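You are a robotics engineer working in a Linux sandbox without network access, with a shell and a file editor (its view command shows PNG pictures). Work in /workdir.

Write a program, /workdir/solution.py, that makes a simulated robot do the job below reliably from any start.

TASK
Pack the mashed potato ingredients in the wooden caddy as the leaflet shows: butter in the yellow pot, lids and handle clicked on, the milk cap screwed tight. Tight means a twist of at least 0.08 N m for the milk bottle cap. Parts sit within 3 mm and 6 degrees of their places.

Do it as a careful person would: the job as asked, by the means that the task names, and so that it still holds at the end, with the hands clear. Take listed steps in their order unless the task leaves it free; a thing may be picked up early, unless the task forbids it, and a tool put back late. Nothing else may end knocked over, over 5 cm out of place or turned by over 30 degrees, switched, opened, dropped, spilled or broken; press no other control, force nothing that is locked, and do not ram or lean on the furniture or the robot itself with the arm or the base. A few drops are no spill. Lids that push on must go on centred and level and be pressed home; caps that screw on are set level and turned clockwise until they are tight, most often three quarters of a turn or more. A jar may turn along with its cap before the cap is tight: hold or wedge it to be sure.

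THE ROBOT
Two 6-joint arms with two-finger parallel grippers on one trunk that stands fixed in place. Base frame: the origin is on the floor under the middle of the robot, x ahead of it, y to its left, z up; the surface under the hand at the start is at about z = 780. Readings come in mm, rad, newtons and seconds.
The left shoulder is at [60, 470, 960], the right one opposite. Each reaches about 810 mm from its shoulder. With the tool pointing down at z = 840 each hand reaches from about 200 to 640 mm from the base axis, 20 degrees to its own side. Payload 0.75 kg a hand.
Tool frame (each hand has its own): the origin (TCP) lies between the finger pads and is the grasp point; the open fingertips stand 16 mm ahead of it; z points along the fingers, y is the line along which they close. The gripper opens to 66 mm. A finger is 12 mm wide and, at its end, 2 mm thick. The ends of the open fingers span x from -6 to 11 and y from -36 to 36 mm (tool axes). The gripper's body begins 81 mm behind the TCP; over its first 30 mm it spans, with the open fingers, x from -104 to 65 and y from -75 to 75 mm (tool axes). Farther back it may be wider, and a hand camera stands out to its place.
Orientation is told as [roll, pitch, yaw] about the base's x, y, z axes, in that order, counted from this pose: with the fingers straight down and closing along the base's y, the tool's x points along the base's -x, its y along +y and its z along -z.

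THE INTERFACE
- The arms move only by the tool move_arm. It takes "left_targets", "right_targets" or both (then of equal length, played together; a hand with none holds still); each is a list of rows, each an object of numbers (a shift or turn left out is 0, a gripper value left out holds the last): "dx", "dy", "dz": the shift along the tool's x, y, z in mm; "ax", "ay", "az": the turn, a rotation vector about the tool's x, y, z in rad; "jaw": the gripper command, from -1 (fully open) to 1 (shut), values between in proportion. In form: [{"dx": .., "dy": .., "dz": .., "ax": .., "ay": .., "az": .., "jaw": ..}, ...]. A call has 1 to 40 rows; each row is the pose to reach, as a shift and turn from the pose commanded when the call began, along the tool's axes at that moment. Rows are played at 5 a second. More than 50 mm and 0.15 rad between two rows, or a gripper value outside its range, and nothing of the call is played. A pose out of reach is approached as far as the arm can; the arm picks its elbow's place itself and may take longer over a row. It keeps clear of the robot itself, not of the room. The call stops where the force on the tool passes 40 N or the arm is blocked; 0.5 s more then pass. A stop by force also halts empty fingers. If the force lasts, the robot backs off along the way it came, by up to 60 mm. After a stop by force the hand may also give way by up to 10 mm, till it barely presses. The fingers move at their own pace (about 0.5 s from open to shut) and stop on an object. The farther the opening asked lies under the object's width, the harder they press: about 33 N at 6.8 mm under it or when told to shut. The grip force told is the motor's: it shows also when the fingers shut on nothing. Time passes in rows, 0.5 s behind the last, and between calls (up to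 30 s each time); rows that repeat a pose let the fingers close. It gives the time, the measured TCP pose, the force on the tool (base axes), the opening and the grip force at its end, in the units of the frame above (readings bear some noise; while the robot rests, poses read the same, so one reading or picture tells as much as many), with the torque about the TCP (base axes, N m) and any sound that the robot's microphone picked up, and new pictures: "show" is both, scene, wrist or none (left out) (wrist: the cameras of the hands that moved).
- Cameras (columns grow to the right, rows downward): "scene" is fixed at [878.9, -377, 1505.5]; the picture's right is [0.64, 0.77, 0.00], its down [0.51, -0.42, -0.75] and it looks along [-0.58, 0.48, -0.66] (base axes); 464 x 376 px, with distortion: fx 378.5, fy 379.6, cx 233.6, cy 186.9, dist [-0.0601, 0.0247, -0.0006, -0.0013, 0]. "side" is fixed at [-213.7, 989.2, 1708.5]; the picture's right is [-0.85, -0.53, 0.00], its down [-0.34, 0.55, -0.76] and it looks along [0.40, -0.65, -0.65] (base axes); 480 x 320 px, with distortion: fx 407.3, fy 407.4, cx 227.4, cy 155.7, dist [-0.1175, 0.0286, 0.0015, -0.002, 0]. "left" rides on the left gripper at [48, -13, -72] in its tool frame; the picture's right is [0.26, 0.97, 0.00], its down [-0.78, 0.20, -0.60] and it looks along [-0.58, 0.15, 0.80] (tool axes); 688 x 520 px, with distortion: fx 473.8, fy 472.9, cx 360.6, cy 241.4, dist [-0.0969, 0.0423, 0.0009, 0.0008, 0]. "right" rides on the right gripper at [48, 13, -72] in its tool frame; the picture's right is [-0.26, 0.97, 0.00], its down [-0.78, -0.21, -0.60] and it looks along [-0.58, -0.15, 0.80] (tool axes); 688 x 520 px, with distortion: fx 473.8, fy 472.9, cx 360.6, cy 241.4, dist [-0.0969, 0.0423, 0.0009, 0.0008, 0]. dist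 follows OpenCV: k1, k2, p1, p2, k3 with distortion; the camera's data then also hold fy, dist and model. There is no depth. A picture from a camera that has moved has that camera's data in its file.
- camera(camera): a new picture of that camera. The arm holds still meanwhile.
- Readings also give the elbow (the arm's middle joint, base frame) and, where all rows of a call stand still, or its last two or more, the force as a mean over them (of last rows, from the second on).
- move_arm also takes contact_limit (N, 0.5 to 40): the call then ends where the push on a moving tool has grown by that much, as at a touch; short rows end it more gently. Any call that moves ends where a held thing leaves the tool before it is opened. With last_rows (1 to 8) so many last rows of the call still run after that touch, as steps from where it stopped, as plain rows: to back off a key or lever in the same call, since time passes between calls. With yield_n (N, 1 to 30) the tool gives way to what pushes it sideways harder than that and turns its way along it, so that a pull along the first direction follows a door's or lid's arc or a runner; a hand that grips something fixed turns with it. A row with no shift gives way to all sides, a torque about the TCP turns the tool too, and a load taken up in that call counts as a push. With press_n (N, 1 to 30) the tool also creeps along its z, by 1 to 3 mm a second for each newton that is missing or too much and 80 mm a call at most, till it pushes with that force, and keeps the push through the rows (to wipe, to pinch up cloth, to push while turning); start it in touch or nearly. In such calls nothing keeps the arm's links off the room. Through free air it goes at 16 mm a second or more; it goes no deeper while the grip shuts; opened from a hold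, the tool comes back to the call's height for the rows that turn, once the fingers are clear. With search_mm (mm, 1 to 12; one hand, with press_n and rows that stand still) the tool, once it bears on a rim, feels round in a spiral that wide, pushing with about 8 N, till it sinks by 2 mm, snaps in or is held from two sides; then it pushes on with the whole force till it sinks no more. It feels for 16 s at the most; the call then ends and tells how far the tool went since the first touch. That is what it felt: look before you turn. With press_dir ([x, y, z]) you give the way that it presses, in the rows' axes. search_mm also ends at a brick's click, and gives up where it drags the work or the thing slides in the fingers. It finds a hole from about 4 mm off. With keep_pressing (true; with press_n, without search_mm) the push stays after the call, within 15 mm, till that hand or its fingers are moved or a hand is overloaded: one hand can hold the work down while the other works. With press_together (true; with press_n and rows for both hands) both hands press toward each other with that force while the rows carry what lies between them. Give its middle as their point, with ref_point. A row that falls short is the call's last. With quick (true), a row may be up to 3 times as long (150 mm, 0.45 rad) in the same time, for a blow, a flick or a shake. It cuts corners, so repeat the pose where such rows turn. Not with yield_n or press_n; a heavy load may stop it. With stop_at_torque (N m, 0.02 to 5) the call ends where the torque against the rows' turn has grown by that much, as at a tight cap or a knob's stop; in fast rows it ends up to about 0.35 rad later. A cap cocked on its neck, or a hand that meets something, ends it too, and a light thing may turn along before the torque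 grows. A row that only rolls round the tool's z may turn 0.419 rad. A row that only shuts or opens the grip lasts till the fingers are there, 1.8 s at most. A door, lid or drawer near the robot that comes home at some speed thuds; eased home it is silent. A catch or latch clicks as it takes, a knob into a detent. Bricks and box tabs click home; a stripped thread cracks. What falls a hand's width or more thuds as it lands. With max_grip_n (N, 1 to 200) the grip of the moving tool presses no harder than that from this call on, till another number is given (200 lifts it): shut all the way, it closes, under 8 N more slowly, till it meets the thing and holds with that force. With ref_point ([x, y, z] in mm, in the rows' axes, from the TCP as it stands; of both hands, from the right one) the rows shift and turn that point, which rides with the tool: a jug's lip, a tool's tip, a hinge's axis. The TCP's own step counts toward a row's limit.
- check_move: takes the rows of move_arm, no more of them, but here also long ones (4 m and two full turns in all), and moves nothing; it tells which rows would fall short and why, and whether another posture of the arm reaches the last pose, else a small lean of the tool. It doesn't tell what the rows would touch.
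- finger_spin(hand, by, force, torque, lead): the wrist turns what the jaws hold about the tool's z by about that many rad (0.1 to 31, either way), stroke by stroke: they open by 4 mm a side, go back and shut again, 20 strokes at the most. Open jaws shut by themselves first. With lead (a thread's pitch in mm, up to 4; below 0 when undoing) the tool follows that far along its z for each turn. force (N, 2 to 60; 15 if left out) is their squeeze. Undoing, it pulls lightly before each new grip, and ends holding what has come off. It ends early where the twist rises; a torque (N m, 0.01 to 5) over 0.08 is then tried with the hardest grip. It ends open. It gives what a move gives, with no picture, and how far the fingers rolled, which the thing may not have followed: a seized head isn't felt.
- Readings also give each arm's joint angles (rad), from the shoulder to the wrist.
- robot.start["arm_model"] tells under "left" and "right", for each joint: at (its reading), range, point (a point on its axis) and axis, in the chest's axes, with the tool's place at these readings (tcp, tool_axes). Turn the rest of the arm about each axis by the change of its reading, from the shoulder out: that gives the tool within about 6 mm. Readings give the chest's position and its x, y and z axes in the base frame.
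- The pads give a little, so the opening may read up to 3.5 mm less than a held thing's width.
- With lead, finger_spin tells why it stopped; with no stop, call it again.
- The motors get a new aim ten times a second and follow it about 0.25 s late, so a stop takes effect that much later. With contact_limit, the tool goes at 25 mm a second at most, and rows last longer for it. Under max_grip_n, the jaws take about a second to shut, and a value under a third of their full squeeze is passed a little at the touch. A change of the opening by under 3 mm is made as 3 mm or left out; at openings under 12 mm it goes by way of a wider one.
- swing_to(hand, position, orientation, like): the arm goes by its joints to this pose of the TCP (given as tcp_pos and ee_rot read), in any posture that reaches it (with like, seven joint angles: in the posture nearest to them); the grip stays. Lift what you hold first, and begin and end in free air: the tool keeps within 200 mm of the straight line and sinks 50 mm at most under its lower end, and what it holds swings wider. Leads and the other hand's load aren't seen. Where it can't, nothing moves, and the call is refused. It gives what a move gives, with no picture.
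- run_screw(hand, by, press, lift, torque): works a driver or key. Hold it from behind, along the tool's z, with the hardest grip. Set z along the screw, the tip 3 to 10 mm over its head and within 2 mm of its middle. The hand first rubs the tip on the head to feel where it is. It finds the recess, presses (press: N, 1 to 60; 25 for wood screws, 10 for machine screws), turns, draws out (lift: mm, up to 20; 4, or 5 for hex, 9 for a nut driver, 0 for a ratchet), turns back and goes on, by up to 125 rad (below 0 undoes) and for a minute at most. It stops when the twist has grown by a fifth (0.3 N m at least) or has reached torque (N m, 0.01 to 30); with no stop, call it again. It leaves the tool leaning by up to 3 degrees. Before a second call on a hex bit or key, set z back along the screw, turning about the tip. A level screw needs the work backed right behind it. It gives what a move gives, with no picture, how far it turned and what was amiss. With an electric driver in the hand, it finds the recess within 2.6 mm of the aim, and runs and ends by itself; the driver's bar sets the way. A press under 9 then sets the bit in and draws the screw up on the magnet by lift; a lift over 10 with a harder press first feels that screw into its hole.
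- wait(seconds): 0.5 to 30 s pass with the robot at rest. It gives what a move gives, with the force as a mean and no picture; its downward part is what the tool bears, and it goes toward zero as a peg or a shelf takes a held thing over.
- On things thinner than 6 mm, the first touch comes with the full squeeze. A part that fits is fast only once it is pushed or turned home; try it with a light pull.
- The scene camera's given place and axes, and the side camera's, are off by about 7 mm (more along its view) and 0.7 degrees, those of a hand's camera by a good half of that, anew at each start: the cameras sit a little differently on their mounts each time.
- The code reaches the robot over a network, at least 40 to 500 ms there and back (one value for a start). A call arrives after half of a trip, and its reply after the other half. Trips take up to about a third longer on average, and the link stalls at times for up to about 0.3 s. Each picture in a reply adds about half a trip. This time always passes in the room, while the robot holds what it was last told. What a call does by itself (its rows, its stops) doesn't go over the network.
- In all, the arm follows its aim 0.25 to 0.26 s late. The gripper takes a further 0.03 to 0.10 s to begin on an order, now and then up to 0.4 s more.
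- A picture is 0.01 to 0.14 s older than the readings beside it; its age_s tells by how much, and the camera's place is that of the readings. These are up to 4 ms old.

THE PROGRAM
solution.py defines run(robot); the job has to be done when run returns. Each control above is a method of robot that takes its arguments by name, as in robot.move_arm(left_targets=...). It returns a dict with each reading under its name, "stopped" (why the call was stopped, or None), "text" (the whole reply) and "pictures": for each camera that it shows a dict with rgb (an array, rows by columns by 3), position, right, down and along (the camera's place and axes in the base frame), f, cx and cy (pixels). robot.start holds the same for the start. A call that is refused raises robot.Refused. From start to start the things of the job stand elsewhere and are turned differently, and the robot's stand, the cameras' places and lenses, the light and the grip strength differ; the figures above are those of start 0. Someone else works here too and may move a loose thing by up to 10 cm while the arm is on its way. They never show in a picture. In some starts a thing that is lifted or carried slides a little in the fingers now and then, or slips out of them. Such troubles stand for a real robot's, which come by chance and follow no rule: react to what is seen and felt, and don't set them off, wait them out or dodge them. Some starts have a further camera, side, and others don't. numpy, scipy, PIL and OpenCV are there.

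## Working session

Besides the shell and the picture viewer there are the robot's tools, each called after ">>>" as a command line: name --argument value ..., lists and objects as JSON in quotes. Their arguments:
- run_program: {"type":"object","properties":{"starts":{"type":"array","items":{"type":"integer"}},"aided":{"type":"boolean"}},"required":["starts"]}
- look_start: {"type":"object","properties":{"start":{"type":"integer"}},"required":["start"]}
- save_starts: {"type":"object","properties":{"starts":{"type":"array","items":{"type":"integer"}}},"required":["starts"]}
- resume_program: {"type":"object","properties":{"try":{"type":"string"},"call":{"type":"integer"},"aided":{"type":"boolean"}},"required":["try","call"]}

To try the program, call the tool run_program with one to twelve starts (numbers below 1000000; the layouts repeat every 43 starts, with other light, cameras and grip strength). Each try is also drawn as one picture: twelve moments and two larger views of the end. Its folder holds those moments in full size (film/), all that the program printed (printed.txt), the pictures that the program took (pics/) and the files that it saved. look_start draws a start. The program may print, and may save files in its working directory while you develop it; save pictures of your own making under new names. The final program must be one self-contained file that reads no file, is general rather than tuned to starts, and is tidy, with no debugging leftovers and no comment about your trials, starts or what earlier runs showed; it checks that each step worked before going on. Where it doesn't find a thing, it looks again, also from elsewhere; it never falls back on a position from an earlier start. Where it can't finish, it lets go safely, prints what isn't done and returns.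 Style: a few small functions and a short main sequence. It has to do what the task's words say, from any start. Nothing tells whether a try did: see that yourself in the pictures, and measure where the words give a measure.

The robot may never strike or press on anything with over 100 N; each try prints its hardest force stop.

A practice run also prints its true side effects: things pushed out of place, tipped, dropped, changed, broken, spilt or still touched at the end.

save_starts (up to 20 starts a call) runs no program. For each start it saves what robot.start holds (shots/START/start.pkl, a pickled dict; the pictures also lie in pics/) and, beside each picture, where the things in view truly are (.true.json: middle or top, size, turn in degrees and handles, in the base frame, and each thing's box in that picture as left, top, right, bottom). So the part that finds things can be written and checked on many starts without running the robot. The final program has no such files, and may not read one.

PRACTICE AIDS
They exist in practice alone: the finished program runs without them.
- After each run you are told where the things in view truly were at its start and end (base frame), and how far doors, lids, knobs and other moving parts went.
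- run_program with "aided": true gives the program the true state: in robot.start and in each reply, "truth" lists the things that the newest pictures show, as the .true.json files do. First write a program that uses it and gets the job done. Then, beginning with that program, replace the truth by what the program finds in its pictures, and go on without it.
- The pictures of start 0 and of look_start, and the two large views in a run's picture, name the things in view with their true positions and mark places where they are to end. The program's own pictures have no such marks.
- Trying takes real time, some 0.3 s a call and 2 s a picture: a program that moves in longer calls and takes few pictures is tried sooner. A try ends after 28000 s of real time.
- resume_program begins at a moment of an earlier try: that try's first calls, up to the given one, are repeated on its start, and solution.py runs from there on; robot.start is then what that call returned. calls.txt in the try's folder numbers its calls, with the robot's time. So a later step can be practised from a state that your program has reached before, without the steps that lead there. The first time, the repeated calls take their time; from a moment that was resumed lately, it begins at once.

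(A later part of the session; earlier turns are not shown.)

View /workdir/v/a.png

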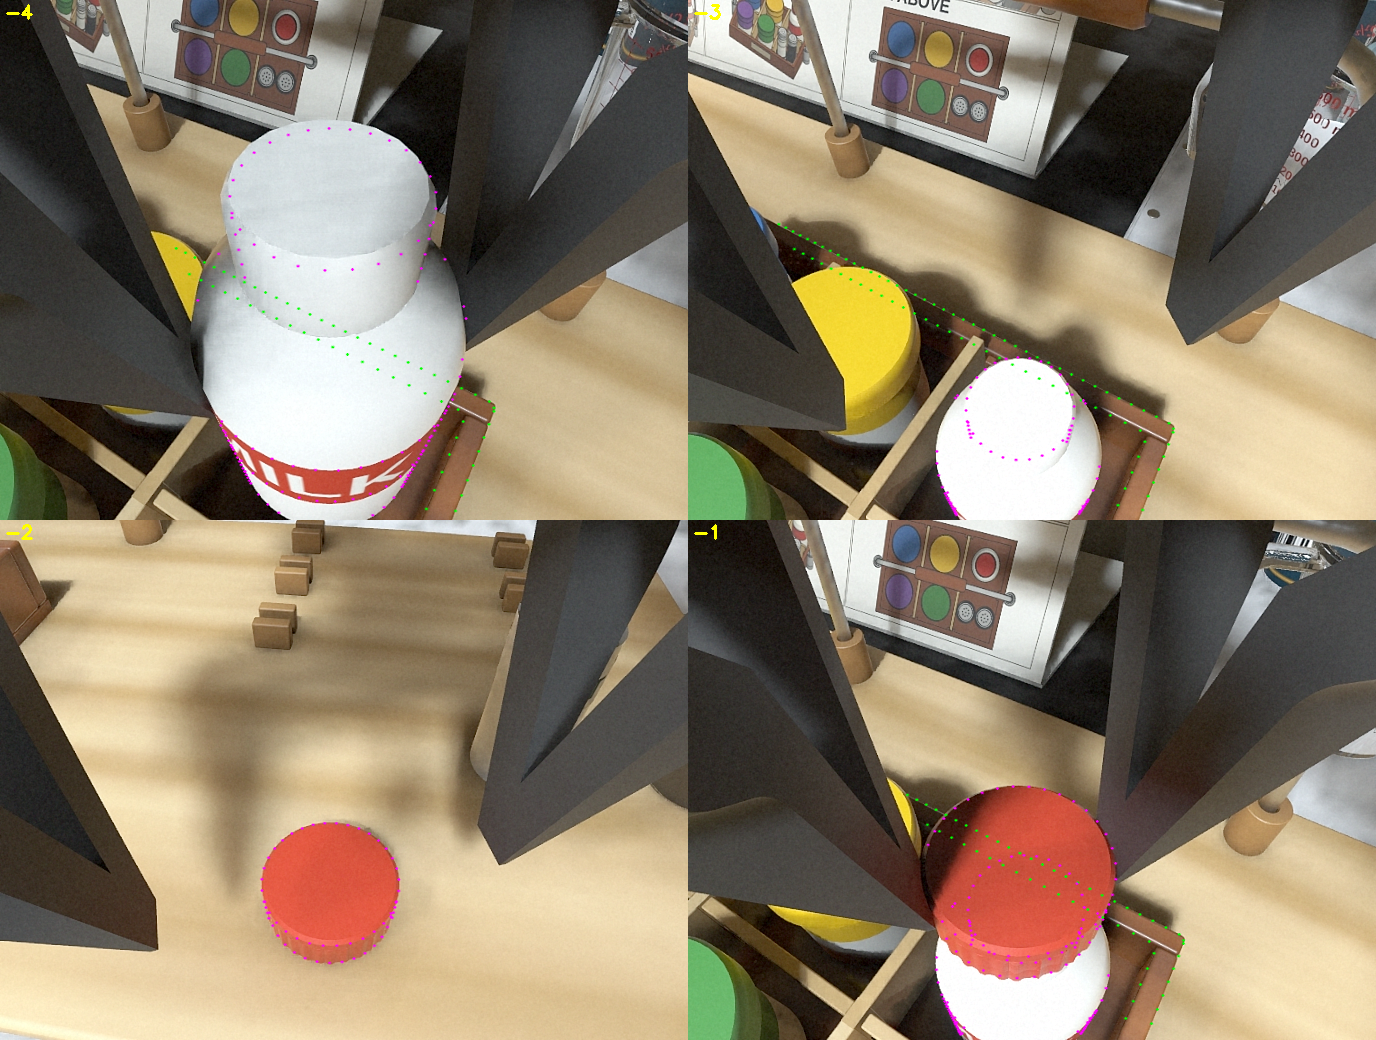

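```bash
cd /workdir; ls; wc -l src/*.py t_*.py devlog.py; cat build.sh; cat src/a_geom.py src/b_model.py
```

```text
__pycache__
an2.py
an3.py
ba.py
ba009.pkl
build.sh
cad.py
cad0.pkl
cad1.pkl
ck.py
col.py
cov.py
devlog.py
dv.py
e1.py
e2.py
eng.py
explore.py
fi.py
fing.pkl
fing.py
fing2.py
fr.py
id.py
kerr.pkl
kerr.py
kfit.py
kin0.py
lib.py
loadlog.py
m1.py
m2.py
m3.py
mont.py
pics
pl.py
plot.py
runs
s1.py
shots
solution.py
src
start0
t_a.py
t_b.py
t_c.py
t_h.py
t_id.py
t_k.py
t_survey.py
t_tmp.py
t_trim.py
tr.py
tri.py
v
z1.py
  230 src/a_geom.py
  192 src/b_model.py
  193 src/c_view.py
  193 src/d_arm.py
  180 src/e_find.py
  138 src/f_move.py
   42 src/g_survey.py
   45 src/h_grip.py
  105 src/i_carry.py
   20 t_a.py
   21 t_b.py
   22 t_c.py
   30 t_h.py
   30 t_id.py
   26 t_k.py
   16 t_survey.py
   61 t_tmp.py
   34 t_trim.py
  120 devlog.py
 1698 total
#!/bin/bash
cd /workdir
if [ -n "$1" ]; then cat src/*.py devlog.py "$@" > solution.py; else cat src/*.py > solution.py; fi
cat src/*.py > lib.py
python3 -m py_compile solution.py && wc -l solution.py
"""Packs the mash kit into its caddy, in the order of the leaflet.

All places are in the caddy's frame (mm): the origin lies under the caddy's middle on the board's top, x points away
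from the robot, y to its left, z up. Each arm learns its own errors from pictures of the caddy and the board.
"""
from copy import copy
from functools import cached_property, lru_cache, partial
from itertools import product, takewhile
from operator import itemgetter

import cv2
import numpy as np
from scipy.spatial import ConvexHull
from scipy.spatial.transform import Rotation


# ---------------------------------------------------------------- poses

X, Y, Z = np.eye(3)
first = itemgetter(0)
DOWN = np.diag([-1.0, 1.0, -1.0])


def turn(vector):
    return cv2.Rodrigues(np.asarray(vector, float))[0]


def pose(place=(0, 0, 0), axes=np.eye(3)):
    T = np.eye(4)
    T[:3, :3], T[:3, 3] = axes, place
    return T


def inverse(T):
    return pose(-T[:3, :3].T @ T[:3, 3], T[:3, :3].T)


def apply(T, points):
    return points @ T[:3, :3].T + T[:3, 3]


def from_twist(x):
    return pose(x[:3], turn(x[3:]))


def to_twist(T):
    return np.concatenate([T[:3, 3], Rotation.from_matrix(T[:3, :3]).as_rotvec()])


def shifted(T, by):
    return pose(T[:3, 3] + by, T[:3, :3])


def between(A, B, share):
    return A @ from_twist(to_twist(inverse(A) @ B) * share)


def strides(A, B, length, angle):
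    """How many steps of at most that length and angle lie between two poses."""
    move = to_twist(inverse(A) @ B)
    return max(np.linalg.norm(move[:3]) / length, np.linalg.norm(move[3:]) / angle)


def spins(T, step):
    """The poses that T takes as it turns round its own z in such steps."""
    return T @ np.array([pose(axes=turn(spin * Z)) for spin in np.arange(0, 6.28, step)])


def levelled(T, height):
    """The upright pose nearest to T at that height."""
    return pose([*T[:2, 3], height], turn(np.arctan2(T[1, 0] - T[0, 1], T[0, 0] + T[1, 1]) * Z))


def unit(v):
    return v / (np.linalg.norm(v, axis=-1, keepdims=True) + 1e-12)


def angle_between(a, b):
    return np.arccos(np.clip(unit(a) @ unit(b), -1, 1))


def spread(*deviations):
    return np.diag(np.square(deviations))


def in_outer_frame(T, covariance):
    """A twist's covariance in the frame T, told in the frame that T is given in."""
    R = T[:3, :3]
    A = np.block([[R, np.cross(T[:3, 3], R.T).T], [np.zeros((3, 3)), R]])
    return A @ covariance @ A.T


def slopes(function, x, steps):
    """The Jacobian of a pose-valued function, as twists in the outer frame."""
    back = inverse(function(x))
    return np.array([to_twist(function(x + d) @ back) / step for d, step in zip(np.diag(steps), steps)]).T


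# ---------------------------------------------------------------- shapes

class Solid:
    """A convex body, for hiding and for collisions."""

    def __init__(self, corners):
        self.corners = np.array(corners, float)
        hull = ConvexHull(self.corners)
        self.planes = hull.equations[np.unique(hull.equations.round(4), axis=0, return_index=True)[1]]
        self.facets = self.corners[hull.simplices]

    def moved(self, T):
        solid = copy(self)
        solid.corners, solid.facets, solid.planes = apply(T, self.corners), apply(T, self.facets), self.planes @ inverse(T)
        return solid

    def dots(self, gap):
        """Points on the surface, about that far apart."""
        found = [self.corners]
        for facet in self.facets:
            n = int(np.linalg.norm(facet - np.roll(facet, 1, axis=0), axis=1).max() / gap) + 1
            found.append(np.array([(i, j, n - i - j) for i in range(n + 1) for j in range(n + 1 - i)]) @ facet / n)
        found = np.vstack(found)
        return found[np.unique(np.round(found / gap), axis=0, return_index=True)[1]]

    def distance(self, points):
        return (points @ self.planes[:, :3].T + self.planes[:, 3]).max(-1)

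    def hides(self, eye, points, grown):
        a = self.planes[:, :3] @ eye + self.planes[:, 3] - grown
        b = points @ self.planes[:, :3].T + self.planes[:, 3] - grown
        t = a / (a - b + 1e-12)
        enter = np.where((a > 0) & (b < 0), t, 0).max(1)
        leave = np.where((a < 0) & (b > 0), t, 1).min(1)
        return (enter < leave) & ~((a > 0) & (b > 0)).any(1)


class Shape:
    """Solids, edge samples (point, direction) and the cones whose outlines show as edges."""

    def __init__(self, solids=(), lines=(), cones=()):
        self.solids, self.lines, self.cones = list(solids), list(lines), list(cones)

    def __add__(self, other):
        return Shape(self.solids + other.solids, self.lines + other.lines, self.cones + other.cones)

    def moved(self, T):
        return Shape([solid.moved(T) for solid in self.solids],
                     [np.c_[apply(T, rows[:, :3]), rows[:, 3:] @ T[:3, :3].T] for rows in self.lines],
                     [(T @ own, *sizes) for own, *sizes in self.cones])

    def edges(self, eye):
        found = list(self.lines)
        for T, r0, z0, r1, z1 in self.cones:
            x, y, z = apply(inverse(T), eye)
            cosine = (r0 + (r1 - r0) / (z1 - z0) * (z - z0)) / max(np.hypot(x, y), 1e-6)
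            for side in (1, -1) if abs(cosine) < 1 else ():
                angle = np.arctan2(y, x) + side * np.arccos(cosine)
                out = np.array([np.cos(angle), np.sin(angle), 0])
                found.append(line(apply(T, r0 * out + z0 * Z), apply(T, r1 * out + z1 * Z), 3))
        return np.vstack(found)

    def hides(self, eye, points, grown=-0.4):
        hidden = np.zeros(len(points), bool)
        for solid in self.solids:
            hidden |= solid.hides(eye, points, grown)
        return hidden

    def clearance(self, points, enough):
        """The least distance to the points, or `enough` if it is more."""
        for solid in self.solids:
            near = ((points > solid.corners.min(0) - enough) & (points < solid.corners.max(0) + enough)).all(1)
            enough = solid.distance(points[near]).min(initial=enough)
        return enough

    def dots(self, gap):
        return np.vstack([solid.dots(gap) for solid in self.solids])


def clearance(points, bodies, enough=15.0):
    """The least distance between points and (shape, pose) pairs, or `enough` if it is more."""
    for shape, T in bodies:
        own = apply(T, np.vstack([solid.corners for solid in shape.solids]))
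        near = ((points > own.min(0) - enough) & (points < own.max(0) + enough)).all(1)
        if near.any():
            enough = shape.clearance(apply(inverse(T), points[near]), enough)
    return enough


def line(a, b, gap):
    a, b = np.array(a, float), np.array(b, float)
    n = max(int(np.linalg.norm(b - a) / gap), 1)
    return np.c_[a + np.outer((np.arange(n) + 0.5) / n, b - a), np.tile(unit(b - a), (n, 1))]


def circle(radius, z, n, T=np.eye(4)):
    angle = np.arange(n) * 2 * np.pi / n
    out = np.c_[np.cos(angle), np.sin(angle), np.zeros(n)]
    return np.c_[apply(T, radius * out + z * Z), np.cross(Z, out) @ T[:3, :3].T]


def corners(xs, ys, zs):
    return np.array([[x, y, z] for x in xs for y in ys for z in zs], float)


def frame(xs, ys, z, gap):
    ring = corners(xs, ys, [z])[[0, 1, 3, 2]]
    return [line(a, b, gap) for a, b in zip(ring, np.roll(ring, 1, axis=0))]


def block(xs, ys, zs):
    return Shape([Solid(corners(xs, ys, zs))])


def box(xs, ys, zs, gap=3):
    uprights = [line(c, [c[0], c[1], zs[1]], gap) for c in corners(xs, ys, zs[:1])]
    return block(xs, ys, zs) + Shape(lines=frame(xs, ys, zs[0], gap) + frame(xs, ys, zs[1], gap) + uprights)


def prism(outline, ys):
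    """A solid from an outline of (x, z) pairs."""
    return Shape([Solid([[x, y, z] for x, z in outline for y in ys])])


def turned(profile, rims, T=np.eye(4)):
    """A body of revolution from (radius, height) pairs; rims are the circles that show as edges."""
    shape = Shape(lines=[circle(r, z, int(10 + 1.4 * r), T) for r, z in rims])
    for (r0, z0), (r1, z1) in zip(profile, profile[1:]):
        if z1 > z0:
            ends = np.vstack([circle(r0, z0, 16, T), circle(r1, z1, 16, T)])[:, :3]
            shape += Shape([Solid(ends)], cones=[(T, r0, z0, r1, z1)])
    return shape


# ---------------------------------------------------------------- the kit and the gripper

BOARD_X, BOARD_Y, TABLE = (-115.2, 175.2), (-420, 420), -12
WALL_TOP, FLOOR, SOCKET_Y, POST_X = 32.8, 6, 125.4, 145
DIVIDER_XS, DIVIDER_Y = (142.5, 97.5, 52.5), -280
OPEN, PAD = 66.0, np.array([3.6, 0, 10])


def caddy_shape():
    outer, inner = ((-79.2, 79.2), (-116.3, 116.3)), ((-71.3, 71.3), (-108.4, 108.4))
    shape = Shape(lines=frame(*outer, WALL_TOP, 5) + frame(*inner, WALL_TOP, 6) + frame(*outer, 0.4, 7))
    shape.lines += [line(c, c + WALL_TOP * Z, 5) for c in corners(*outer, [0])]
    shape.lines += [circle(15.9, 15, 20, pose([-36.5, y, 0])) for y in (-57, -91.3)]
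    shape += block(*outer, (0, FLOOR))
    for side in (1, -1):
        shape += block((side * inner[0][1], side * outer[0][1]), outer[1], (0, WALL_TOP))
        shape += block(outer[0], (side * inner[1][1], side * outer[1][1]), (0, WALL_TOP))
        shape += turned([(9.6, 0), (9.6, 33.2)], [(9.6, 33.2)], pose([0, side * SOCKET_Y, 0]))
    return shape


def board_shape():
    shape = block(BOARD_X, BOARD_Y, (TABLE, -1.9)) + Shape(lines=frame(BOARD_X, BOARD_Y, -1.9, 8))
    for side in (1, -1):
        shape += turned([(10.9, 0), (10.9, 27)], [(10.9, 27), (10.9, 0.3)], pose([POST_X, side * SOCKET_Y, 0]))
    return shape


def room_shape():
    """What else the hands must keep clear of: the tops, the dividers' holders and the things behind the board."""
    shape = block(BOARD_X, BOARD_Y, (TABLE, 0)) + block((-900, 900), (-900, 900), (-200, TABLE))
    for x, y in product(DIVIDER_XS, (-55, 55)):
        shape += block((x - 10, x + 10), (DIVIDER_Y + y - 8, DIVIDER_Y + y + 8), (0, 13))
    shape += prism([(190, TABLE), (350, 250), (500, 250), (500, TABLE)], (10, 450))
    return shape + block((235, 600), (-430, 10), (TABLE, 150)) + block((205, 600), (-750, -425), (TABLE, 120))


@lru_cache(maxsize=None)
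def finger_shape(gap):
    """Both fingers in the tool's frame."""
    blade = [[8.5, 0, 15.9], [-1.2, 0, 15.9], [8.5, 2.2, 15.9], [-1.2, 2.2, 15.9], [-23.4, 6.1, -45],
             [17, 19.4, -25], [17, 4, -25], [-30, 8, -64], [21, 35, -64], [-30, 35, -64]]
    knuckle = [[x, y, z] for y in (4, 24) for x, z in ((16, -33), (22, -40), (25, -50), (24, -80), (-30, -80))]
    shape = Shape()
    for side in (1, -1):
        own = [(np.array(points) + gap / 2 * Y) * [1, side, 1] for points in (blade, knuckle)]
        outline = [line(own[0][a], own[0][b], 2) for a, b in ((1, 4), (2, 5), (0, 1))]
        shape += Shape([Solid(points) for points in own], outline)
    return shape


@lru_cache(maxsize=None)
def finger_dots(gap):
    return finger_shape(gap).dots(6)


PALM = (block((-35, 35), (-80, 80), (-116, -77)) + block((42, 74), (-28, 28), (-96, -61))
        + prism([(-119, -116), (-106, -88), (-35, -106), (-35, -140), (-66, -148)], (-29, 29))
        + block((-40, 40), (-40, 40), (-225, -116)))
FOREARM = block((-45, 45), (-45, 45), (-330, 0))
PALM_DOTS, FOREARM_DOTS = PALM.dots(13), FOREARM.dots(30)
CADDY, BOARD, ROOM = caddy_shape(), board_shape(), room_shape()
SCENE = CADDY + BOARD


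class Part:
    """A loose thing. Its frame has the origin in the middle of its foot; pose is None while it is not found."""

    squeeze, seat, spin_steps, depth, opening = 200, None, (np.pi / 12, np.pi / 12), 38, 7

    def __init__(self, name, shape, side, place, hold):
        self.name, self.shape, self.side, self.place = name, shape, side, place
        self.hold, self.width = hold
        self.pose, self.packed, self.dots = None, False, shape.dots(6)
        self.height = self.dots[:, 2].max()

    @property
    def goal(self):
        return self.seat.pose @ self.place

    @property
    def body(self):
        return self.shape, self.pose

    def grips(self):
        """Pairs of a cost and a pose of the tool in the part's frame."""
        return [(0, grip_pose(self.hold * Z, 0, tilt)) for tilt in TILTS]


class Round(Part):
    """A turned part; paint gives colours by stretches of its profile, as (radius, height, radius, height, colour)."""

    def __init__(self, name, kind, colour, side, place, seat=None, squeeze=200):
        profile, rims, paint, hold = ROUND_KINDS[kind]
        self.depth = {'lid': 10, 'cap': 12, 'top': 8, 'cube': 21, 'shaker': 12}.get(kind, 38)
        super().__init__(name, turned(profile, rims), side, pose(place), (hold, 2 * profile[0][0]))
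        self.kind, self.profile, self.rims, self.seat, self.squeeze = kind, profile, rims, seat, squeeze
        self.paint = [(*stretch[:4], stretch[4] or colour) for stretch in paint]


class Cube(Round):
    """The butter: sought like a round part, fitted and gripped by its faces."""

    spin_steps, opening = (np.pi / 2, np.pi / 12), 3

    def __init__(self, name, seat):
        super().__init__(name, "cube", "butter", 1, (0, 0, 35), seat, squeeze=4)
        self.shape, self.width = box((-12.2, 12.2), (-12.2, 12.2), (0.3, 24.7)), 25


class Divider(Part):
    """A slotted plate that runs along its own x; it starts in its holder."""

    spin_steps = np.pi, np.pi

    def __init__(self, name, half, slots, start_x, place):
        ends = [-half] + [slot + side * 3.25 for slot in slots for side in (-1, 1)] + [half]
        bridge, shape = (0.2, 19) if slots[0] else (19, 37.8), Shape()
        for k, xs in enumerate(zip(ends, ends[1:])):
            shape += box(xs, (-2.5, 2.5), bridge if k % 2 else (0.2, 37.8), 4)
        super().__init__(name, shape, -1, place, (29, 5))
        self.half, self.slots, self.depth = half, slots, 26 if slots[0] else 38
        self.pose = pose([start_x, DIVIDER_Y, 0], turn(np.pi / 2 * Z))

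    def grips(self):
        spots = [x for x in range(-60, 61, 10) if abs(x) < self.half - 15 and min(abs(x - np.array(self.slots))) > 12]
        return [((x / 60) ** 2, grip_pose([x, 0, self.hold], 0, tilt)) for x in spots for tilt in TILTS]


class Handle(Part):
    """The bow of steel tube; it runs along its own x and starts in its posts."""

    spin_steps = np.pi, np.pi

    def __init__(self):
        bar = pose([0, 0, 138], turn(np.pi / 2 * Y))
        shape = turned([(8.8, -48), (8.8, 48)], [], bar)
        for side in (1, -1):
            shape += turned([(3.9, 4), (3.9, 116)], [], pose([side * SOCKET_Y, 0, 0]))
            shape += turned(sorted([(3.9, side * 50), (3.9, side * 105)]), [], bar)
            shape += Shape([Solid(corners([side * 103], (-4, 4), (134, 142)).tolist()
                                  + corners([side * 121, side * 129], (-4, 4), (114, 132)).tolist())])
        across = turn(np.pi / 2 * Z)
        super().__init__("handle", shape, -1, pose([0, 0, 0], across), (138, 17.6))
        self.pose, self.depth = pose([POST_X, 0, 0], across), 30

    def grips(self):
        return [(0, grip_pose(self.hold * Z, roll, tilt)) for tilt in TILTS[::2] for roll in TILTS[::2]]


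TILTS = np.radians(np.arange(-70, 71, 5))
ROUND_KINDS = {
    "pot": ([(25, 0), (25, 54), (23.5, 55.8)], [(24.8, 0.5), (25, 28.1), (25, 44.6), (25.1, 54.1), (21.6, 55.8)],
            [(25, 3, 25, 25, "white"), (25, 31, 25, 42, None), (25, 33, 25, 40, None), (25, 47, 25, 53, "white")], 44),
    "lid": ([(27.9, 0), (27.9, 11.2)], [(27.9, 0), (27.8, 11.2)], [(28, 3, 28, 9, None), (24, 12, 8, 12, None)], 8),
    "cube": ([(14, 0), (14, 25)], [(14, 0), (14, 25)], [(13, 5, 13, 20, None), (9, 25, 3, 25, None)], 21),
    "bottle": ([(24.2, 0), (24.2, 60), (21.6, 67.5), (19, 72), (12.8, 76), (12.8, 91)],
               [(24.2, 2.1), (24.2, 32.7), (24.2, 55.4), (12.7, 91)],
               [(24, 6, 24, 28, "white"), (24, 36, 24, 52, None), (23, 62, 16, 74, "white"), (9, 91, 3, 91, "white")], 50),
    "cap": ([(17.4, 0), (17.4, 13.7)], [(17, 0), (17.4, 13.7)], [(17, 3, 17, 11, None), (14, 14, 4, 14, None)], 9),
    "shaker": ([(14, 0), (14, 56.3), (11.6, 56.3), (11.6, 61), (9.8, 63.2)], [(14, 1.1), (14, 56.3), (9.7, 63.2)],
               [(14, 5, 14, 25, None), (14, 30, 14, 52, None), (8, 63, 3, 63, None)], 45),
    "top": ([(14.3, 0), (14.3, 8), (12.6, 10.5)], [(14.3, 1), (14.3, 8), (11.5, 10.5)], [(11, 10, 4, 10, None)], 7.5),
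}


def grip_pose(point, roll, tilt):
    """The tool's pose with its pads on a point, closing along y; a tilt above zero lowers the camera's side."""
    return pose(point, turn(roll * X) @ turn(-tilt * Y) @ DOWN) @ pose(-PAD)


def kit():
    """The caddy, then the parts in the order of the leaflet."""
    caddy = Part("caddy", CADDY, 0, None, (0, 0))
    caddy.pose, caddy.packed = np.eye(4), True
    dividers = [Divider("long divider", 108, [-37, 37], DIVIDER_XS[0], pose([0, 0, FLOOR], turn(np.pi / 2 * Z))),
                Divider("left short divider", 71, [0], DIVIDER_XS[2], pose([0, 37, FLOOR])),
                Divider("right short divider", 71, [0], DIVIDER_XS[1], pose([0, -37, FLOOR]))]
    cells = {"yellow": (37, 0), "green": (-37, 0), "blue": (37, 74), "purple": (-37, 74)}
    pots = {colour: Round(colour + " pot", "pot", colour, 1, (*cell, FLOOR)) for colour, cell in cells.items()}
    lids = [Round(colour + " lid", "lid", colour, 1, (0, 0, 48), pot) for colour, pot in pots.items()]
    bottle = Round("milk bottle", "bottle", "red", -1, (37, -74, FLOOR))
    shakers = [Round("salt", "shaker", "white", -1, (-36.7, -57, FLOOR)),
               Round("pepper", "shaker", "dark", -1, (-36.7, -91.2, FLOOR))]
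    tops = [Round(shaker.name + " top", "top", "steel", -1, (0, 0, 56.5), shaker) for shaker in shakers]
    parts = [*dividers, *pots.values(), Cube("butter", pots["yellow"]), *lids, bottle,
             Round("milk cap", "cap", "red", -1, (0, 0, 80), bottle), *shakers, *tops, Handle()]
    for part in parts:
        part.seat = part.seat or caddy
    return [caddy, *parts]
```

```bash
cd /workdir; cat src/c_view.py src/d_arm.py
```

```text
# ---------------------------------------------------------------- pictures

WOOD = np.array([0.16, -0.33, 5.1])
COLOURS = {  # log(red / green), log(blue / green) and log(green), less those of the board: middle and spread
    "green": ((-0.72, -0.36, -0.3), (0.22, 0.16, 0.8)), "blue": ((-0.66, 0.74, -0.5), (0.2, 0.2, 0.8)),
    "purple": ((0.2, 0.86, -0.8), (0.13, 0.2, 0.8)), "yellow": ((0.05, -1.15, 0), (0.12, 0.42, 0.8)),
    "red": ((0.88, 0.02, -1), (0.22, 0.16, 0.8)), "white": ((-0.12, 0.25, 0.15), (0.08, 0.14, 0.5)),
    "dark": ((-0.1, 0.25, -1.1), (0.1, 0.14, 0.4)), "butter": ((-0.1, -0.13, 0.3), (0.055, 0.13, 0.3)),
    "steel": ((-0.14, 0.3, -0.4), (0.09, 0.14, 0.8)),
}


class View:
    """One picture of a hand's camera, with the camera's pose and the fingers that stand in front of it."""

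    def __init__(self, picture, mount, gap):
        self.rgb = picture["rgb"]
        self.size = np.array(self.rgb.shape[1::-1])
        self.focal = np.array([picture["f"], picture.get("fy", picture["f"])])
        self.centre = np.array([picture["cx"], picture["cy"]])
        self.lens = np.array(picture.get("dist", np.zeros(5)))
        self.pose, self.mount, self.gap = np.eye(4), mount, gap
        self.fingers = finger_shape(gap)
        self.covers, self.wood, self.mask, self.maps = [], WOOD, 1, {}
        logs = np.log(cv2.GaussianBlur(self.rgb.astype(np.float32), (0, 0), 0.7) + 30)
        grey = logs.mean(2, keepdims=True)
        self.layers = np.dstack([0.6 * grey, 2 * (logs - grey)])
        logs = np.log(cv2.pyrDown(self.rgb.astype(np.float32)) + 8)
        self.tints = np.dstack([logs[..., ::2] - logs[..., 1:2], logs[..., 1]])

    def pixels(self, points):
        """Where points in the camera's frame fall in the picture."""
        x = points[..., :2] / np.maximum(points[..., 2:], 1e-3)
        r2 = np.minimum((x * x).sum(-1, keepdims=True), 4)
        k1, k2, p1, p2 = self.lens[:4]
        skew = 2 * (x[..., :1] * p2 + x[..., 1:] * p1)
        return (x * (1 + k1 * r2 + k2 * r2 * r2 + skew) + r2 * [p2, p1]) * self.focal + self.centre

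    def frames(self, points):
        uv = self.pixels(points)
        return (points[..., 2] > 15) & ((uv > 4) & (uv < self.size - 5)).all(-1)

    def sees(self, points, bodies):
        """Which points lie in the picture, hidden neither by the fingers nor by the (shape, pose) pairs."""
        seen = self.frames(apply(inverse(self.pose), points))
        for shape, T, grown in [(self.fingers, self.pose @ inverse(self.mount), 0.7)] + [(*b, -0.4) for b in bodies]:
            back = inverse(T)
            seen[seen] = ~shape.hides(apply(back, self.pose[:3, 3]), apply(back, points[seen]), grown)
        return seen

    def cells(self, points):
        """Rows and columns, in the maps of half size, of points in the camera's frame."""
        uv = np.clip(self.pixels(points) / 2 + 0.5, 0, self.size / 2 - 1).astype(int)
        return uv[..., 1], uv[..., 0]

    def sample(self, layer, points):
        return layer[self.cells(points)] * self.frames(points)

    def clear(self, bodies=()):
        """A map of half size: 0 where the fingers or the (shape, pose) pairs are, else 1."""
        mask = np.ones(self.tints.shape[:2], np.uint8)
        for shape, T in [(self.fingers, self.pose @ inverse(self.mount)), *bodies]:
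            for solid in shape.solids:
                points = apply(inverse(self.pose) @ T, solid.dots(15) if shape is self.fingers else solid.corners)
                points = points[points[:, 2] > np.maximum(np.hypot(*points[:, :2].T) / 2, 5)]
                if len(points) > 2:
                    cv2.fillConvexPoly(mask, cv2.convexHull((self.pixels(points) / 2).astype(np.int32)), 0)
        return cv2.erode(mask, np.ones((3, 3), np.uint8))

    @cached_property
    def edge_maps(self):
        """Maps of half size that tell, for eight directions, whether an edge that runs that way is near."""
        dx, dy = (cv2.Sobel(self.layers, -1, k, 1 - k, scale=0.25) for k in (1, 0))
        whole, maps = np.linalg.norm(np.dstack([dx, dy]), axis=2), []
        for angle in np.arange(8) * np.pi / 8:
            slope = np.linalg.norm(dy * np.float32(np.cos(angle)) - dx * np.float32(np.sin(angle)), axis=2)
            strong = np.clip(slope / 0.06 - 0.25, 0, 1) * (slope > 0.9 * whole)
            maps.append(cv2.pyrDown(cv2.dilate(cv2.blur(strong, (2, 2)), np.ones((5, 5), np.uint8))))
        return np.array(maps)

    def evidence(self, colour, points, tangents):
        """How much the picture has of a colour, or of an "edge" along the tangents, at points; and which it shows."""
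        cells = self.cells(points)
        seen = self.frames(points) * self.mask[cells]
        if colour == "edge":
            along = tangents[..., :2] * points[..., 2:] - points[..., :2] * tangents[..., 2:]
            ways = np.round(np.arctan2(along[..., 1], along[..., 0]) * 8 / np.pi).astype(int) % 8
            return self.edge_maps[(ways, *cells)], seen
        if colour not in self.maps:
            middle, width = COLOURS[colour]
            self.maps[colour] = np.exp(-0.5 * (((self.tints - self.wood - middle) / width) ** 2).sum(2))
        return self.maps[colour][cells], seen

    def balance(self, bodies):
        """Takes the board's colour as the measure for all others, if enough of it shows."""
        spots = corners(range(-105, 170, 15), [y for y in range(-410, 411, 15) if abs(y) > 140], [0])
        spots = spots[self.sees(spots, bodies)]
        tints = self.tints[self.cells(apply(inverse(self.pose), spots))]
        tints = tints[(np.abs(tints - WOOD) < (0.2, 0.22, 0.7)).all(1)]
        if len(tints) > 40:
            self.wood = np.median(tints, axis=0)

    def outline(self, T, edges):
        """Pixels and normals of edge samples whose frame is T, seen from the camera."""
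        points = apply(T, edges[:, :3])
        uv = self.pixels(points)
        along = unit(self.pixels(points + 0.1 * edges[:, 3:] @ T[:3, :3].T) - uv)
        return uv, along[:, ::-1] * [1, -1]

    def steps(self, uv, normals, reach):
        """The five strongest steps of colour along each normal: their offsets and strengths."""
        offsets = np.arange(-reach - 2, reach + 3)
        profile = 0
        for aside in range(-2, 3):
            at = (uv[:, None] + offsets[:, None] * normals[:, None] + aside * normals[:, None, ::-1] * [1, -1])
            profile += cv2.remap(self.layers, at.astype(np.float32), None, cv2.INTER_LINEAR,
                                 borderMode=cv2.BORDER_REPLICATE) / 5
        slope = np.linalg.norm(profile[:, 2:] - profile[:, :-2], axis=2)
        a, b, c = slope[:, :-2], slope[:, 1:-1], slope[:, 2:]
        peaks = np.where((b >= a) & (b > c), b, 0)
        exact = offsets[2:-2] + np.clip(0.5 * (a - c) / np.minimum(a - 2 * b + c, -1e-6), -0.5, 0.5)
        best = np.argsort(-peaks, axis=1)[:, :5]
        return np.take_along_axis(exact, best, 1), np.take_along_axis(peaks, best, 1)


class Match:
    """The edges of a shape that one view shows, with the steps of colour near them."""

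    def __init__(self, view, shape, T, bodies, width, hidden=True):
        self.view = view
        edges = shape.edges(apply(inverse(T), view.pose[:3, 3]))
        points = apply(T, edges[:, :3])
        seen = view.sees(points, [(shape, T)] + bodies) if hidden else view.frames(apply(inverse(view.pose), points))
        self.points = edges[seen, :3]
        if seen.any():
            self.uv, self.normals = view.outline(inverse(view.pose) @ T, edges[seen])
            self.offsets, self.strengths = view.steps(self.uv, self.normals, int(2 + 1.8 * width))

    def misses(self, T):
        """The Jacobian for a twist in the shape's frame, and the ways (pixels) to the steps with their weights."""
        own = inverse(self.view.pose) @ T
        points = apply(own, self.points)
        uv = self.view.pixels(points)
        gradient = np.stack([((self.view.pixels(points + 0.01 * axis) - uv) * self.normals).sum(1) * 100
                             for axis in own[:3, :3].T], axis=1)
        misses = self.offsets - ((uv - self.uv) * self.normals).sum(1, keepdims=True)
        return np.c_[gradient, np.cross(self.points, gradient)], misses, np.minimum(self.strengths / 0.1, 1) ** 2


def descend(J, misses, weights, twists, middle, prior, width):
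    """One step of a robust fit from each twist: the new twists, the old ones' merits and what the edges tell."""
    misses = misses - (twists @ J.T)[..., None]
    merits = weights * np.exp(-0.5 * (misses / width) ** 2)
    misses, merits = np.take_along_axis(misses, merits.argmax(2)[..., None], 2)[..., 0], merits.max(2)
    weighted = J.T * (merits / (width ** 2 + 2 * misses ** 2))[:, None]
    pull = weighted @ misses[..., None] + prior @ (middle - twists)[..., None]
    return twists + np.linalg.solve(weighted @ J + prior, pull)[..., 0], merits.mean(1), weighted @ J


class Fit:
    """The pose near a guess at which a shape's edges best lie on those of the views; widths are in pixels."""

    def __init__(self, shape, guess, doubt, views, bodies=(), widths=(4, 2, 1), start=None, hidden=True, tries=0):
        self.pose, prior = guess if start is None else start, np.linalg.inv(doubt)
        self.count, self.quality, self.knowledge = 0, 0.0, np.zeros((6, 6))
        for k, width in enumerate(widths):
            matches = [Match(view, shape, self.pose, list(bodies) + view.covers, width, hidden) for view in views]
            matches = [match for match in matches if len(match.points)]
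            if not matches:
                break
            rows = list(map(np.concatenate, zip(*(match.misses(self.pose) for match in matches))))
            twists, narrowing = np.zeros((1, 6)), [width] * 4
            if tries and k == 0:
                twists = np.random.default_rng(0).multivariate_normal(twists[0], doubt, tries)
                narrowing = np.geomspace(max(width / 3, 2), widths[-1], 8)
            for near in narrowing:
                twists, merits, told = descend(*rows, twists, to_twist(inverse(self.pose) @ guess), prior, near)
            best = np.argmax(merits - 0.003 * ((twists @ prior) * twists).sum(1))
            self.pose = self.pose @ from_twist(twists[best])
            self.count, self.quality, self.knowledge = len(rows[0]), merits[best], told[best]
        self.doubt = np.linalg.inv(self.knowledge + prior)


class Search(Fit):
    """A fit in one view from many starts, up to about a centimetre off the guess."""

    def __init__(self, shape, guess, doubt, view, bodies):
        scale = view.focal[0] / np.linalg.norm((guess - view.pose)[:3, 3])
        widths = np.maximum(scale * np.array([6, 1.5, 0.9, 0.55]), 1)
        super().__init__(shape, guess, doubt, [view], bodies, widths, tries=100)
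        self.found = self.quality > 0.5 and self.count > 15


# ---------------------------------------------------------------- the arms

CADDY_GUESS = np.array([420.0, 0, 792])
SLACK = np.array([2.0, 20.0, 6.0, 2.5, 3.0, 4.0]) / 1000
STIFFNESS = np.array([350, 190, 450, 50, 120, 20])
ERROR_SIZES = np.array([40, 40, 8, 0.012, 0.012, 0.08, 0.04, 0.04, 0.06, 0.06, 0.07, 1, 1, 1.5, 0.004, 0.004])
VIEW_NOISE = spread(0.4, 0.4, 0.5, 0.0015, 0.0015, 0.001)


def jaw(gap):
    return {} if gap is None else {"jaw": float(np.clip(1 - 2 * gap / OPEN, -1, 1))}


class Arm:
    """An arm in terms of its read joint angles, and the errors that lead from these to its true pose."""

    def __init__(self, robot, hand):
        self.robot, self.hand, self.side = robot, hand, 1 if hand == "left" else -1
        model = robot.start["arm_model"][hand]
        points = np.array(model["point"] + [model["tcp"]])[[1, 3, 5, 7]]
        self.shoulder = points[0] + robot.start["chest position"]
        self.lengths = np.linalg.norm(np.diff(points, axis=0), axis=1)
        self.base, self.errors, self.error_doubt = pose(self.shoulder - CADDY_GUESS), np.zeros(16), spread(*ERROR_SIZES)
        self.sightings, self.lag, self.held, self.grasp = [], np.zeros(6), None, np.eye(4)
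        self.joints, self.other = None, None
        self.home = self.solve(pose([200, 0, 150], DOWN))
        self.read(robot.start)
        picture = robot.start["pictures"][hand]
        axes = Rotation.from_matrix(np.array([picture[key] for key in ("right", "down", "along")]).T).as_matrix()
        self.mount = inverse(self.tool) @ pose(picture["position"] - CADDY_GUESS, axes)
        self.view = View(picture, self.mount, self.gap)

    def read(self, reply):
        axes = Rotation.from_euler("xyz", reply[self.hand + "_ee_rot"]).as_matrix() @ DOWN
        joints = self.solve(pose(reply[self.hand + "_tcp_pos"] - self.shoulder, axes))
        if self.joints is not None:
            self.lag = self.lag - (joints - self.joints)
        self.joints, self.gap, self.reply = joints, reply[self.hand + "_finger_gap"], reply

    def call(self, rows, **options):
        reply = self.robot.move_arm(**{self.hand + "_targets": rows}, **options)
        self.read(reply)
        self.other.read(reply)
        return reply

    # kinematics

    def chain(self, q):
        """The tool's pose from the shoulder, for joint angles counted from the arm standing straight up."""
        swivel = turn(q[0] * Z)
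        upper, fore = swivel @ turn(q[1] * Y), swivel @ turn((q[1] + q[2]) * Y)
        tool = fore @ turn(q[3] * Z) @ turn(q[4] * Y) @ turn(q[5] * Z)
        return pose(self.lengths @ [upper[:, 2], fore[:, 2], tool[:, 2]], tool)

    def solve(self, T):
        a, b, c = self.lengths
        wrist = T[:3, 3] - c * T[:3, 2]
        elbow = np.arccos(np.clip((wrist @ wrist - a * a - b * b) / (2 * a * b), -1, 1))
        swivel = np.arctan2(wrist[1], wrist[0])
        lean = np.arctan2(np.hypot(*wrist[:2]), wrist[2]) - np.arctan2(b * np.sin(elbow), a + b * np.cos(elbow))
        R = (turn(swivel * Z) @ turn((lean + elbow) * Y)).T @ T[:3, :3]
        return np.array([swivel, lean, elbow, np.arctan2(R[1, 2], R[0, 2]), np.arccos(np.clip(R[2, 2], -1, 1)),
                         np.arctan2(R[2, 1], -R[2, 0])])

    def true(self, q, errors=None):
        e = self.errors if errors is None else errors
        return self.base @ pose(e[:3], turn([e[3], e[4], 0])) @ self.chain(q + e[5:11]) @ from_twist([*e[11:], 0])

    def angles(self, T):
        """The readings at which the tool truly is at T."""
        e = self.errors
        root = self.base @ pose(e[:3], turn([e[3], e[4], 0]))
        return self.solve(inverse(root) @ T @ inverse(from_twist([*e[11:], 0]))) - e[5:11]

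    @property
    def tool(self):
        return self.true(self.joints)

    def forearm(self, q):
        wrist = self.true(q) @ pose(-self.lengths[2] * Z)
        return wrist @ pose(axes=(turn(q[3] * Z) @ turn(q[4] * Y) @ turn(q[5] * Z)).T)

    @property
    def bodies(self):
        return [(PALM + finger_shape(round(self.gap)), self.tool), (FOREARM, self.forearm(self.joints))]

    def dots(self, q):
        """Points on the forearm, the hand and what it holds."""
        own = [PALM_DOTS, finger_dots(round(self.gap))] + ([apply(self.grasp, self.held.dots)] if self.held else [])
        return np.vstack([apply(self.true(q), np.vstack(own)), apply(self.forearm(q), FOREARM_DOTS)])

    def room(self, q):
        """How far (rad) a posture lies inside the joints' ranges and away from the stretched arm and wrist."""
        elbow = min(q[2], q[2] + self.errors[7])
        return min(elbow - 0.3, 2.8 - q[2], 1.38 - q[1], 2.2 - abs(q[0]), 1.5 - abs(q[3]), q[4] - 0.3,
                   2.15 - q[4], 2.95 - abs(q[5]))

    # calibration

    def learn(self, camera, knowledge):
        """Takes in where the camera truly is and fits the arm's errors to all such sightings."""
        weight = knowledge @ np.linalg.inv(np.eye(6) + in_outer_frame(camera, VIEW_NOISE) @ knowledge)
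        self.sightings.append((self.joints, inverse(camera @ inverse(self.mount)), weight))
        for _ in range(3 if len(self.sightings) < 5 else 1):
            normal = np.diag(ERROR_SIZES ** -2.0)
            pull = -normal @ self.errors
            for q, back, weight in self.sightings:
                J = slopes(lambda e: self.true(q, e), self.errors, ERROR_SIZES / 1000)
                miss = to_twist(self.true(q) @ back)
                weighted = J.T @ weight / (1 + (len(self.sightings) > 4) * (miss @ weight @ miss) / 30)
                normal, pull = normal + weighted @ J, pull - weighted @ miss
            self.errors, self.error_doubt = self.errors + np.linalg.solve(normal, pull), np.linalg.inv(normal)

    def camera_doubt(self):
        J = slopes(lambda e: self.true(self.joints, e), self.errors, ERROR_SIZES / 1000)
        return J @ self.error_doubt @ J.T + in_outer_frame(self.tool @ self.mount, VIEW_NOISE)

    def snap(self):
        view = View(self.call([{}], show="wrist")["pictures"][self.hand], self.mount, self.gap)
        view.pose, view.wood, self.view = self.tool @ self.mount, self.view.wood, view
        return view

    # motion

    def rows(self, aims):
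        """The rows that lead the motors' aim through these postures, in steps that the robot accepts."""
        last, rows = self.chain(self.joints + self.lag), []
        back = inverse(last)
        for T in map(self.chain, aims):
            n = int(strides(last, T, 48, 0.14)) + 1
            rows += [to_twist(back @ between(last, T, (k + 1) / n)) for k in range(n)]
            last = T
        return [dict(zip(("dx", "dy", "dz", "ax", "ay", "az"), map(float, row))) for row in rows]

    def play(self, path, gap=None, **options):
        """Plays postures as rows. Each joint's aim leads by its friction's slack and ends in the slack's middle."""
        start, way, aims = self.joints, np.zeros(6), []
        for last, q in zip([start] + path, path):
            way = np.clip(way + (q - last) / 0.001, -1, 1)
            aims.append(q + way * SLACK)
        rows = [dict(row, **jaw(gap)) for row in self.rows(aims + [aims[-1], aims[-1], path[-1]])]
        self.lag = path[-1] - start
        stopped = self.call(rows, **options)["stopped"]
        self.lag = np.clip(self.lag * (np.abs(way) < 0.9), -SLACK, SLACK) * (not stopped)
        return not stopped

    def follow(self, path, **options):
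        return all(self.play(path[k:k + 24], **options) for k in range(0, len(path), 24))

    def arc(self, start, goal, pace=1.0):
        """A smooth way through joint space."""
        poses = [self.chain(start + share * (goal - start)) for share in np.linspace(0, 1, 9)]
        worst = max(strides(A, B, 36, 0.11) for A, B in zip(poses, poses[1:]))
        t = np.linspace(0, 1, int(8 * 1.3 * worst / pace) + 3)[1:]
        eased = t - 0.3 * np.sin(2 * np.pi * t) / (2 * np.pi)
        return [start + share * (goal - start) for share in eased]

    def straight(self, T, step):
        """A straight way for the tool, in rows of so many mm."""
        n = int(strides(self.tool, T, step, step / 300)) + 1
        return [self.angles(between(self.tool, T, (k + 1) / n)) for k in range(n)]

    def reach(self, T, step=6, **options):
        return self.follow(self.straight(T, step), **options)

    def trim(self, T, tolerance, lever=30, tries=5):
        """Corrects the tool's pose till it is that near to T sideways, a lever's length from the tool too."""
        for _ in range(tries):
            miss = to_twist(inverse(pose(T[:3, 3])) @ self.tool @ inverse(pose(axes=T[:3, :3])))
            if np.hypot(*miss[:2]) + lever * abs(miss[5]) < tolerance and abs(miss[2]) < 2:
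                return True
            self.play([self.angles(shifted(T, np.clip(miss[2], -1.5, 1.5) * Z))])
        return False

    def set_jaws(self, gap, **options):
        self.call([jaw(gap)] * 3, **options)

    def bearing(self, q, force):
        """The motors' aim at which the arm, held up at q, bears straight down with that force."""
        pads = lambda q: apply(self.true(q), PAD)[2]
        torques = np.array([pads(q) - pads(q + change) for change in np.eye(6) / 1000]) * force
        return q + torques / STIFFNESS + np.tanh(torques / 0.3) * SLACK

    def press(self, force):
        """Presses straight down and lets up again; tells whether something snapped home."""
        start = self.joints
        rows = self.rows([self.bearing(start, force * share) for share in (0.2, 0.4, 0.6, 0.8, 1, 1, 1, 1, 0.6, 0.2, 0)])
        self.lag = np.zeros(6)
        reply = self.call(rows)
        self.lag = self.lag * (not reply["stopped"])
        return any(word in reply.get("heard", "") for word in ("snap", "click"))
```

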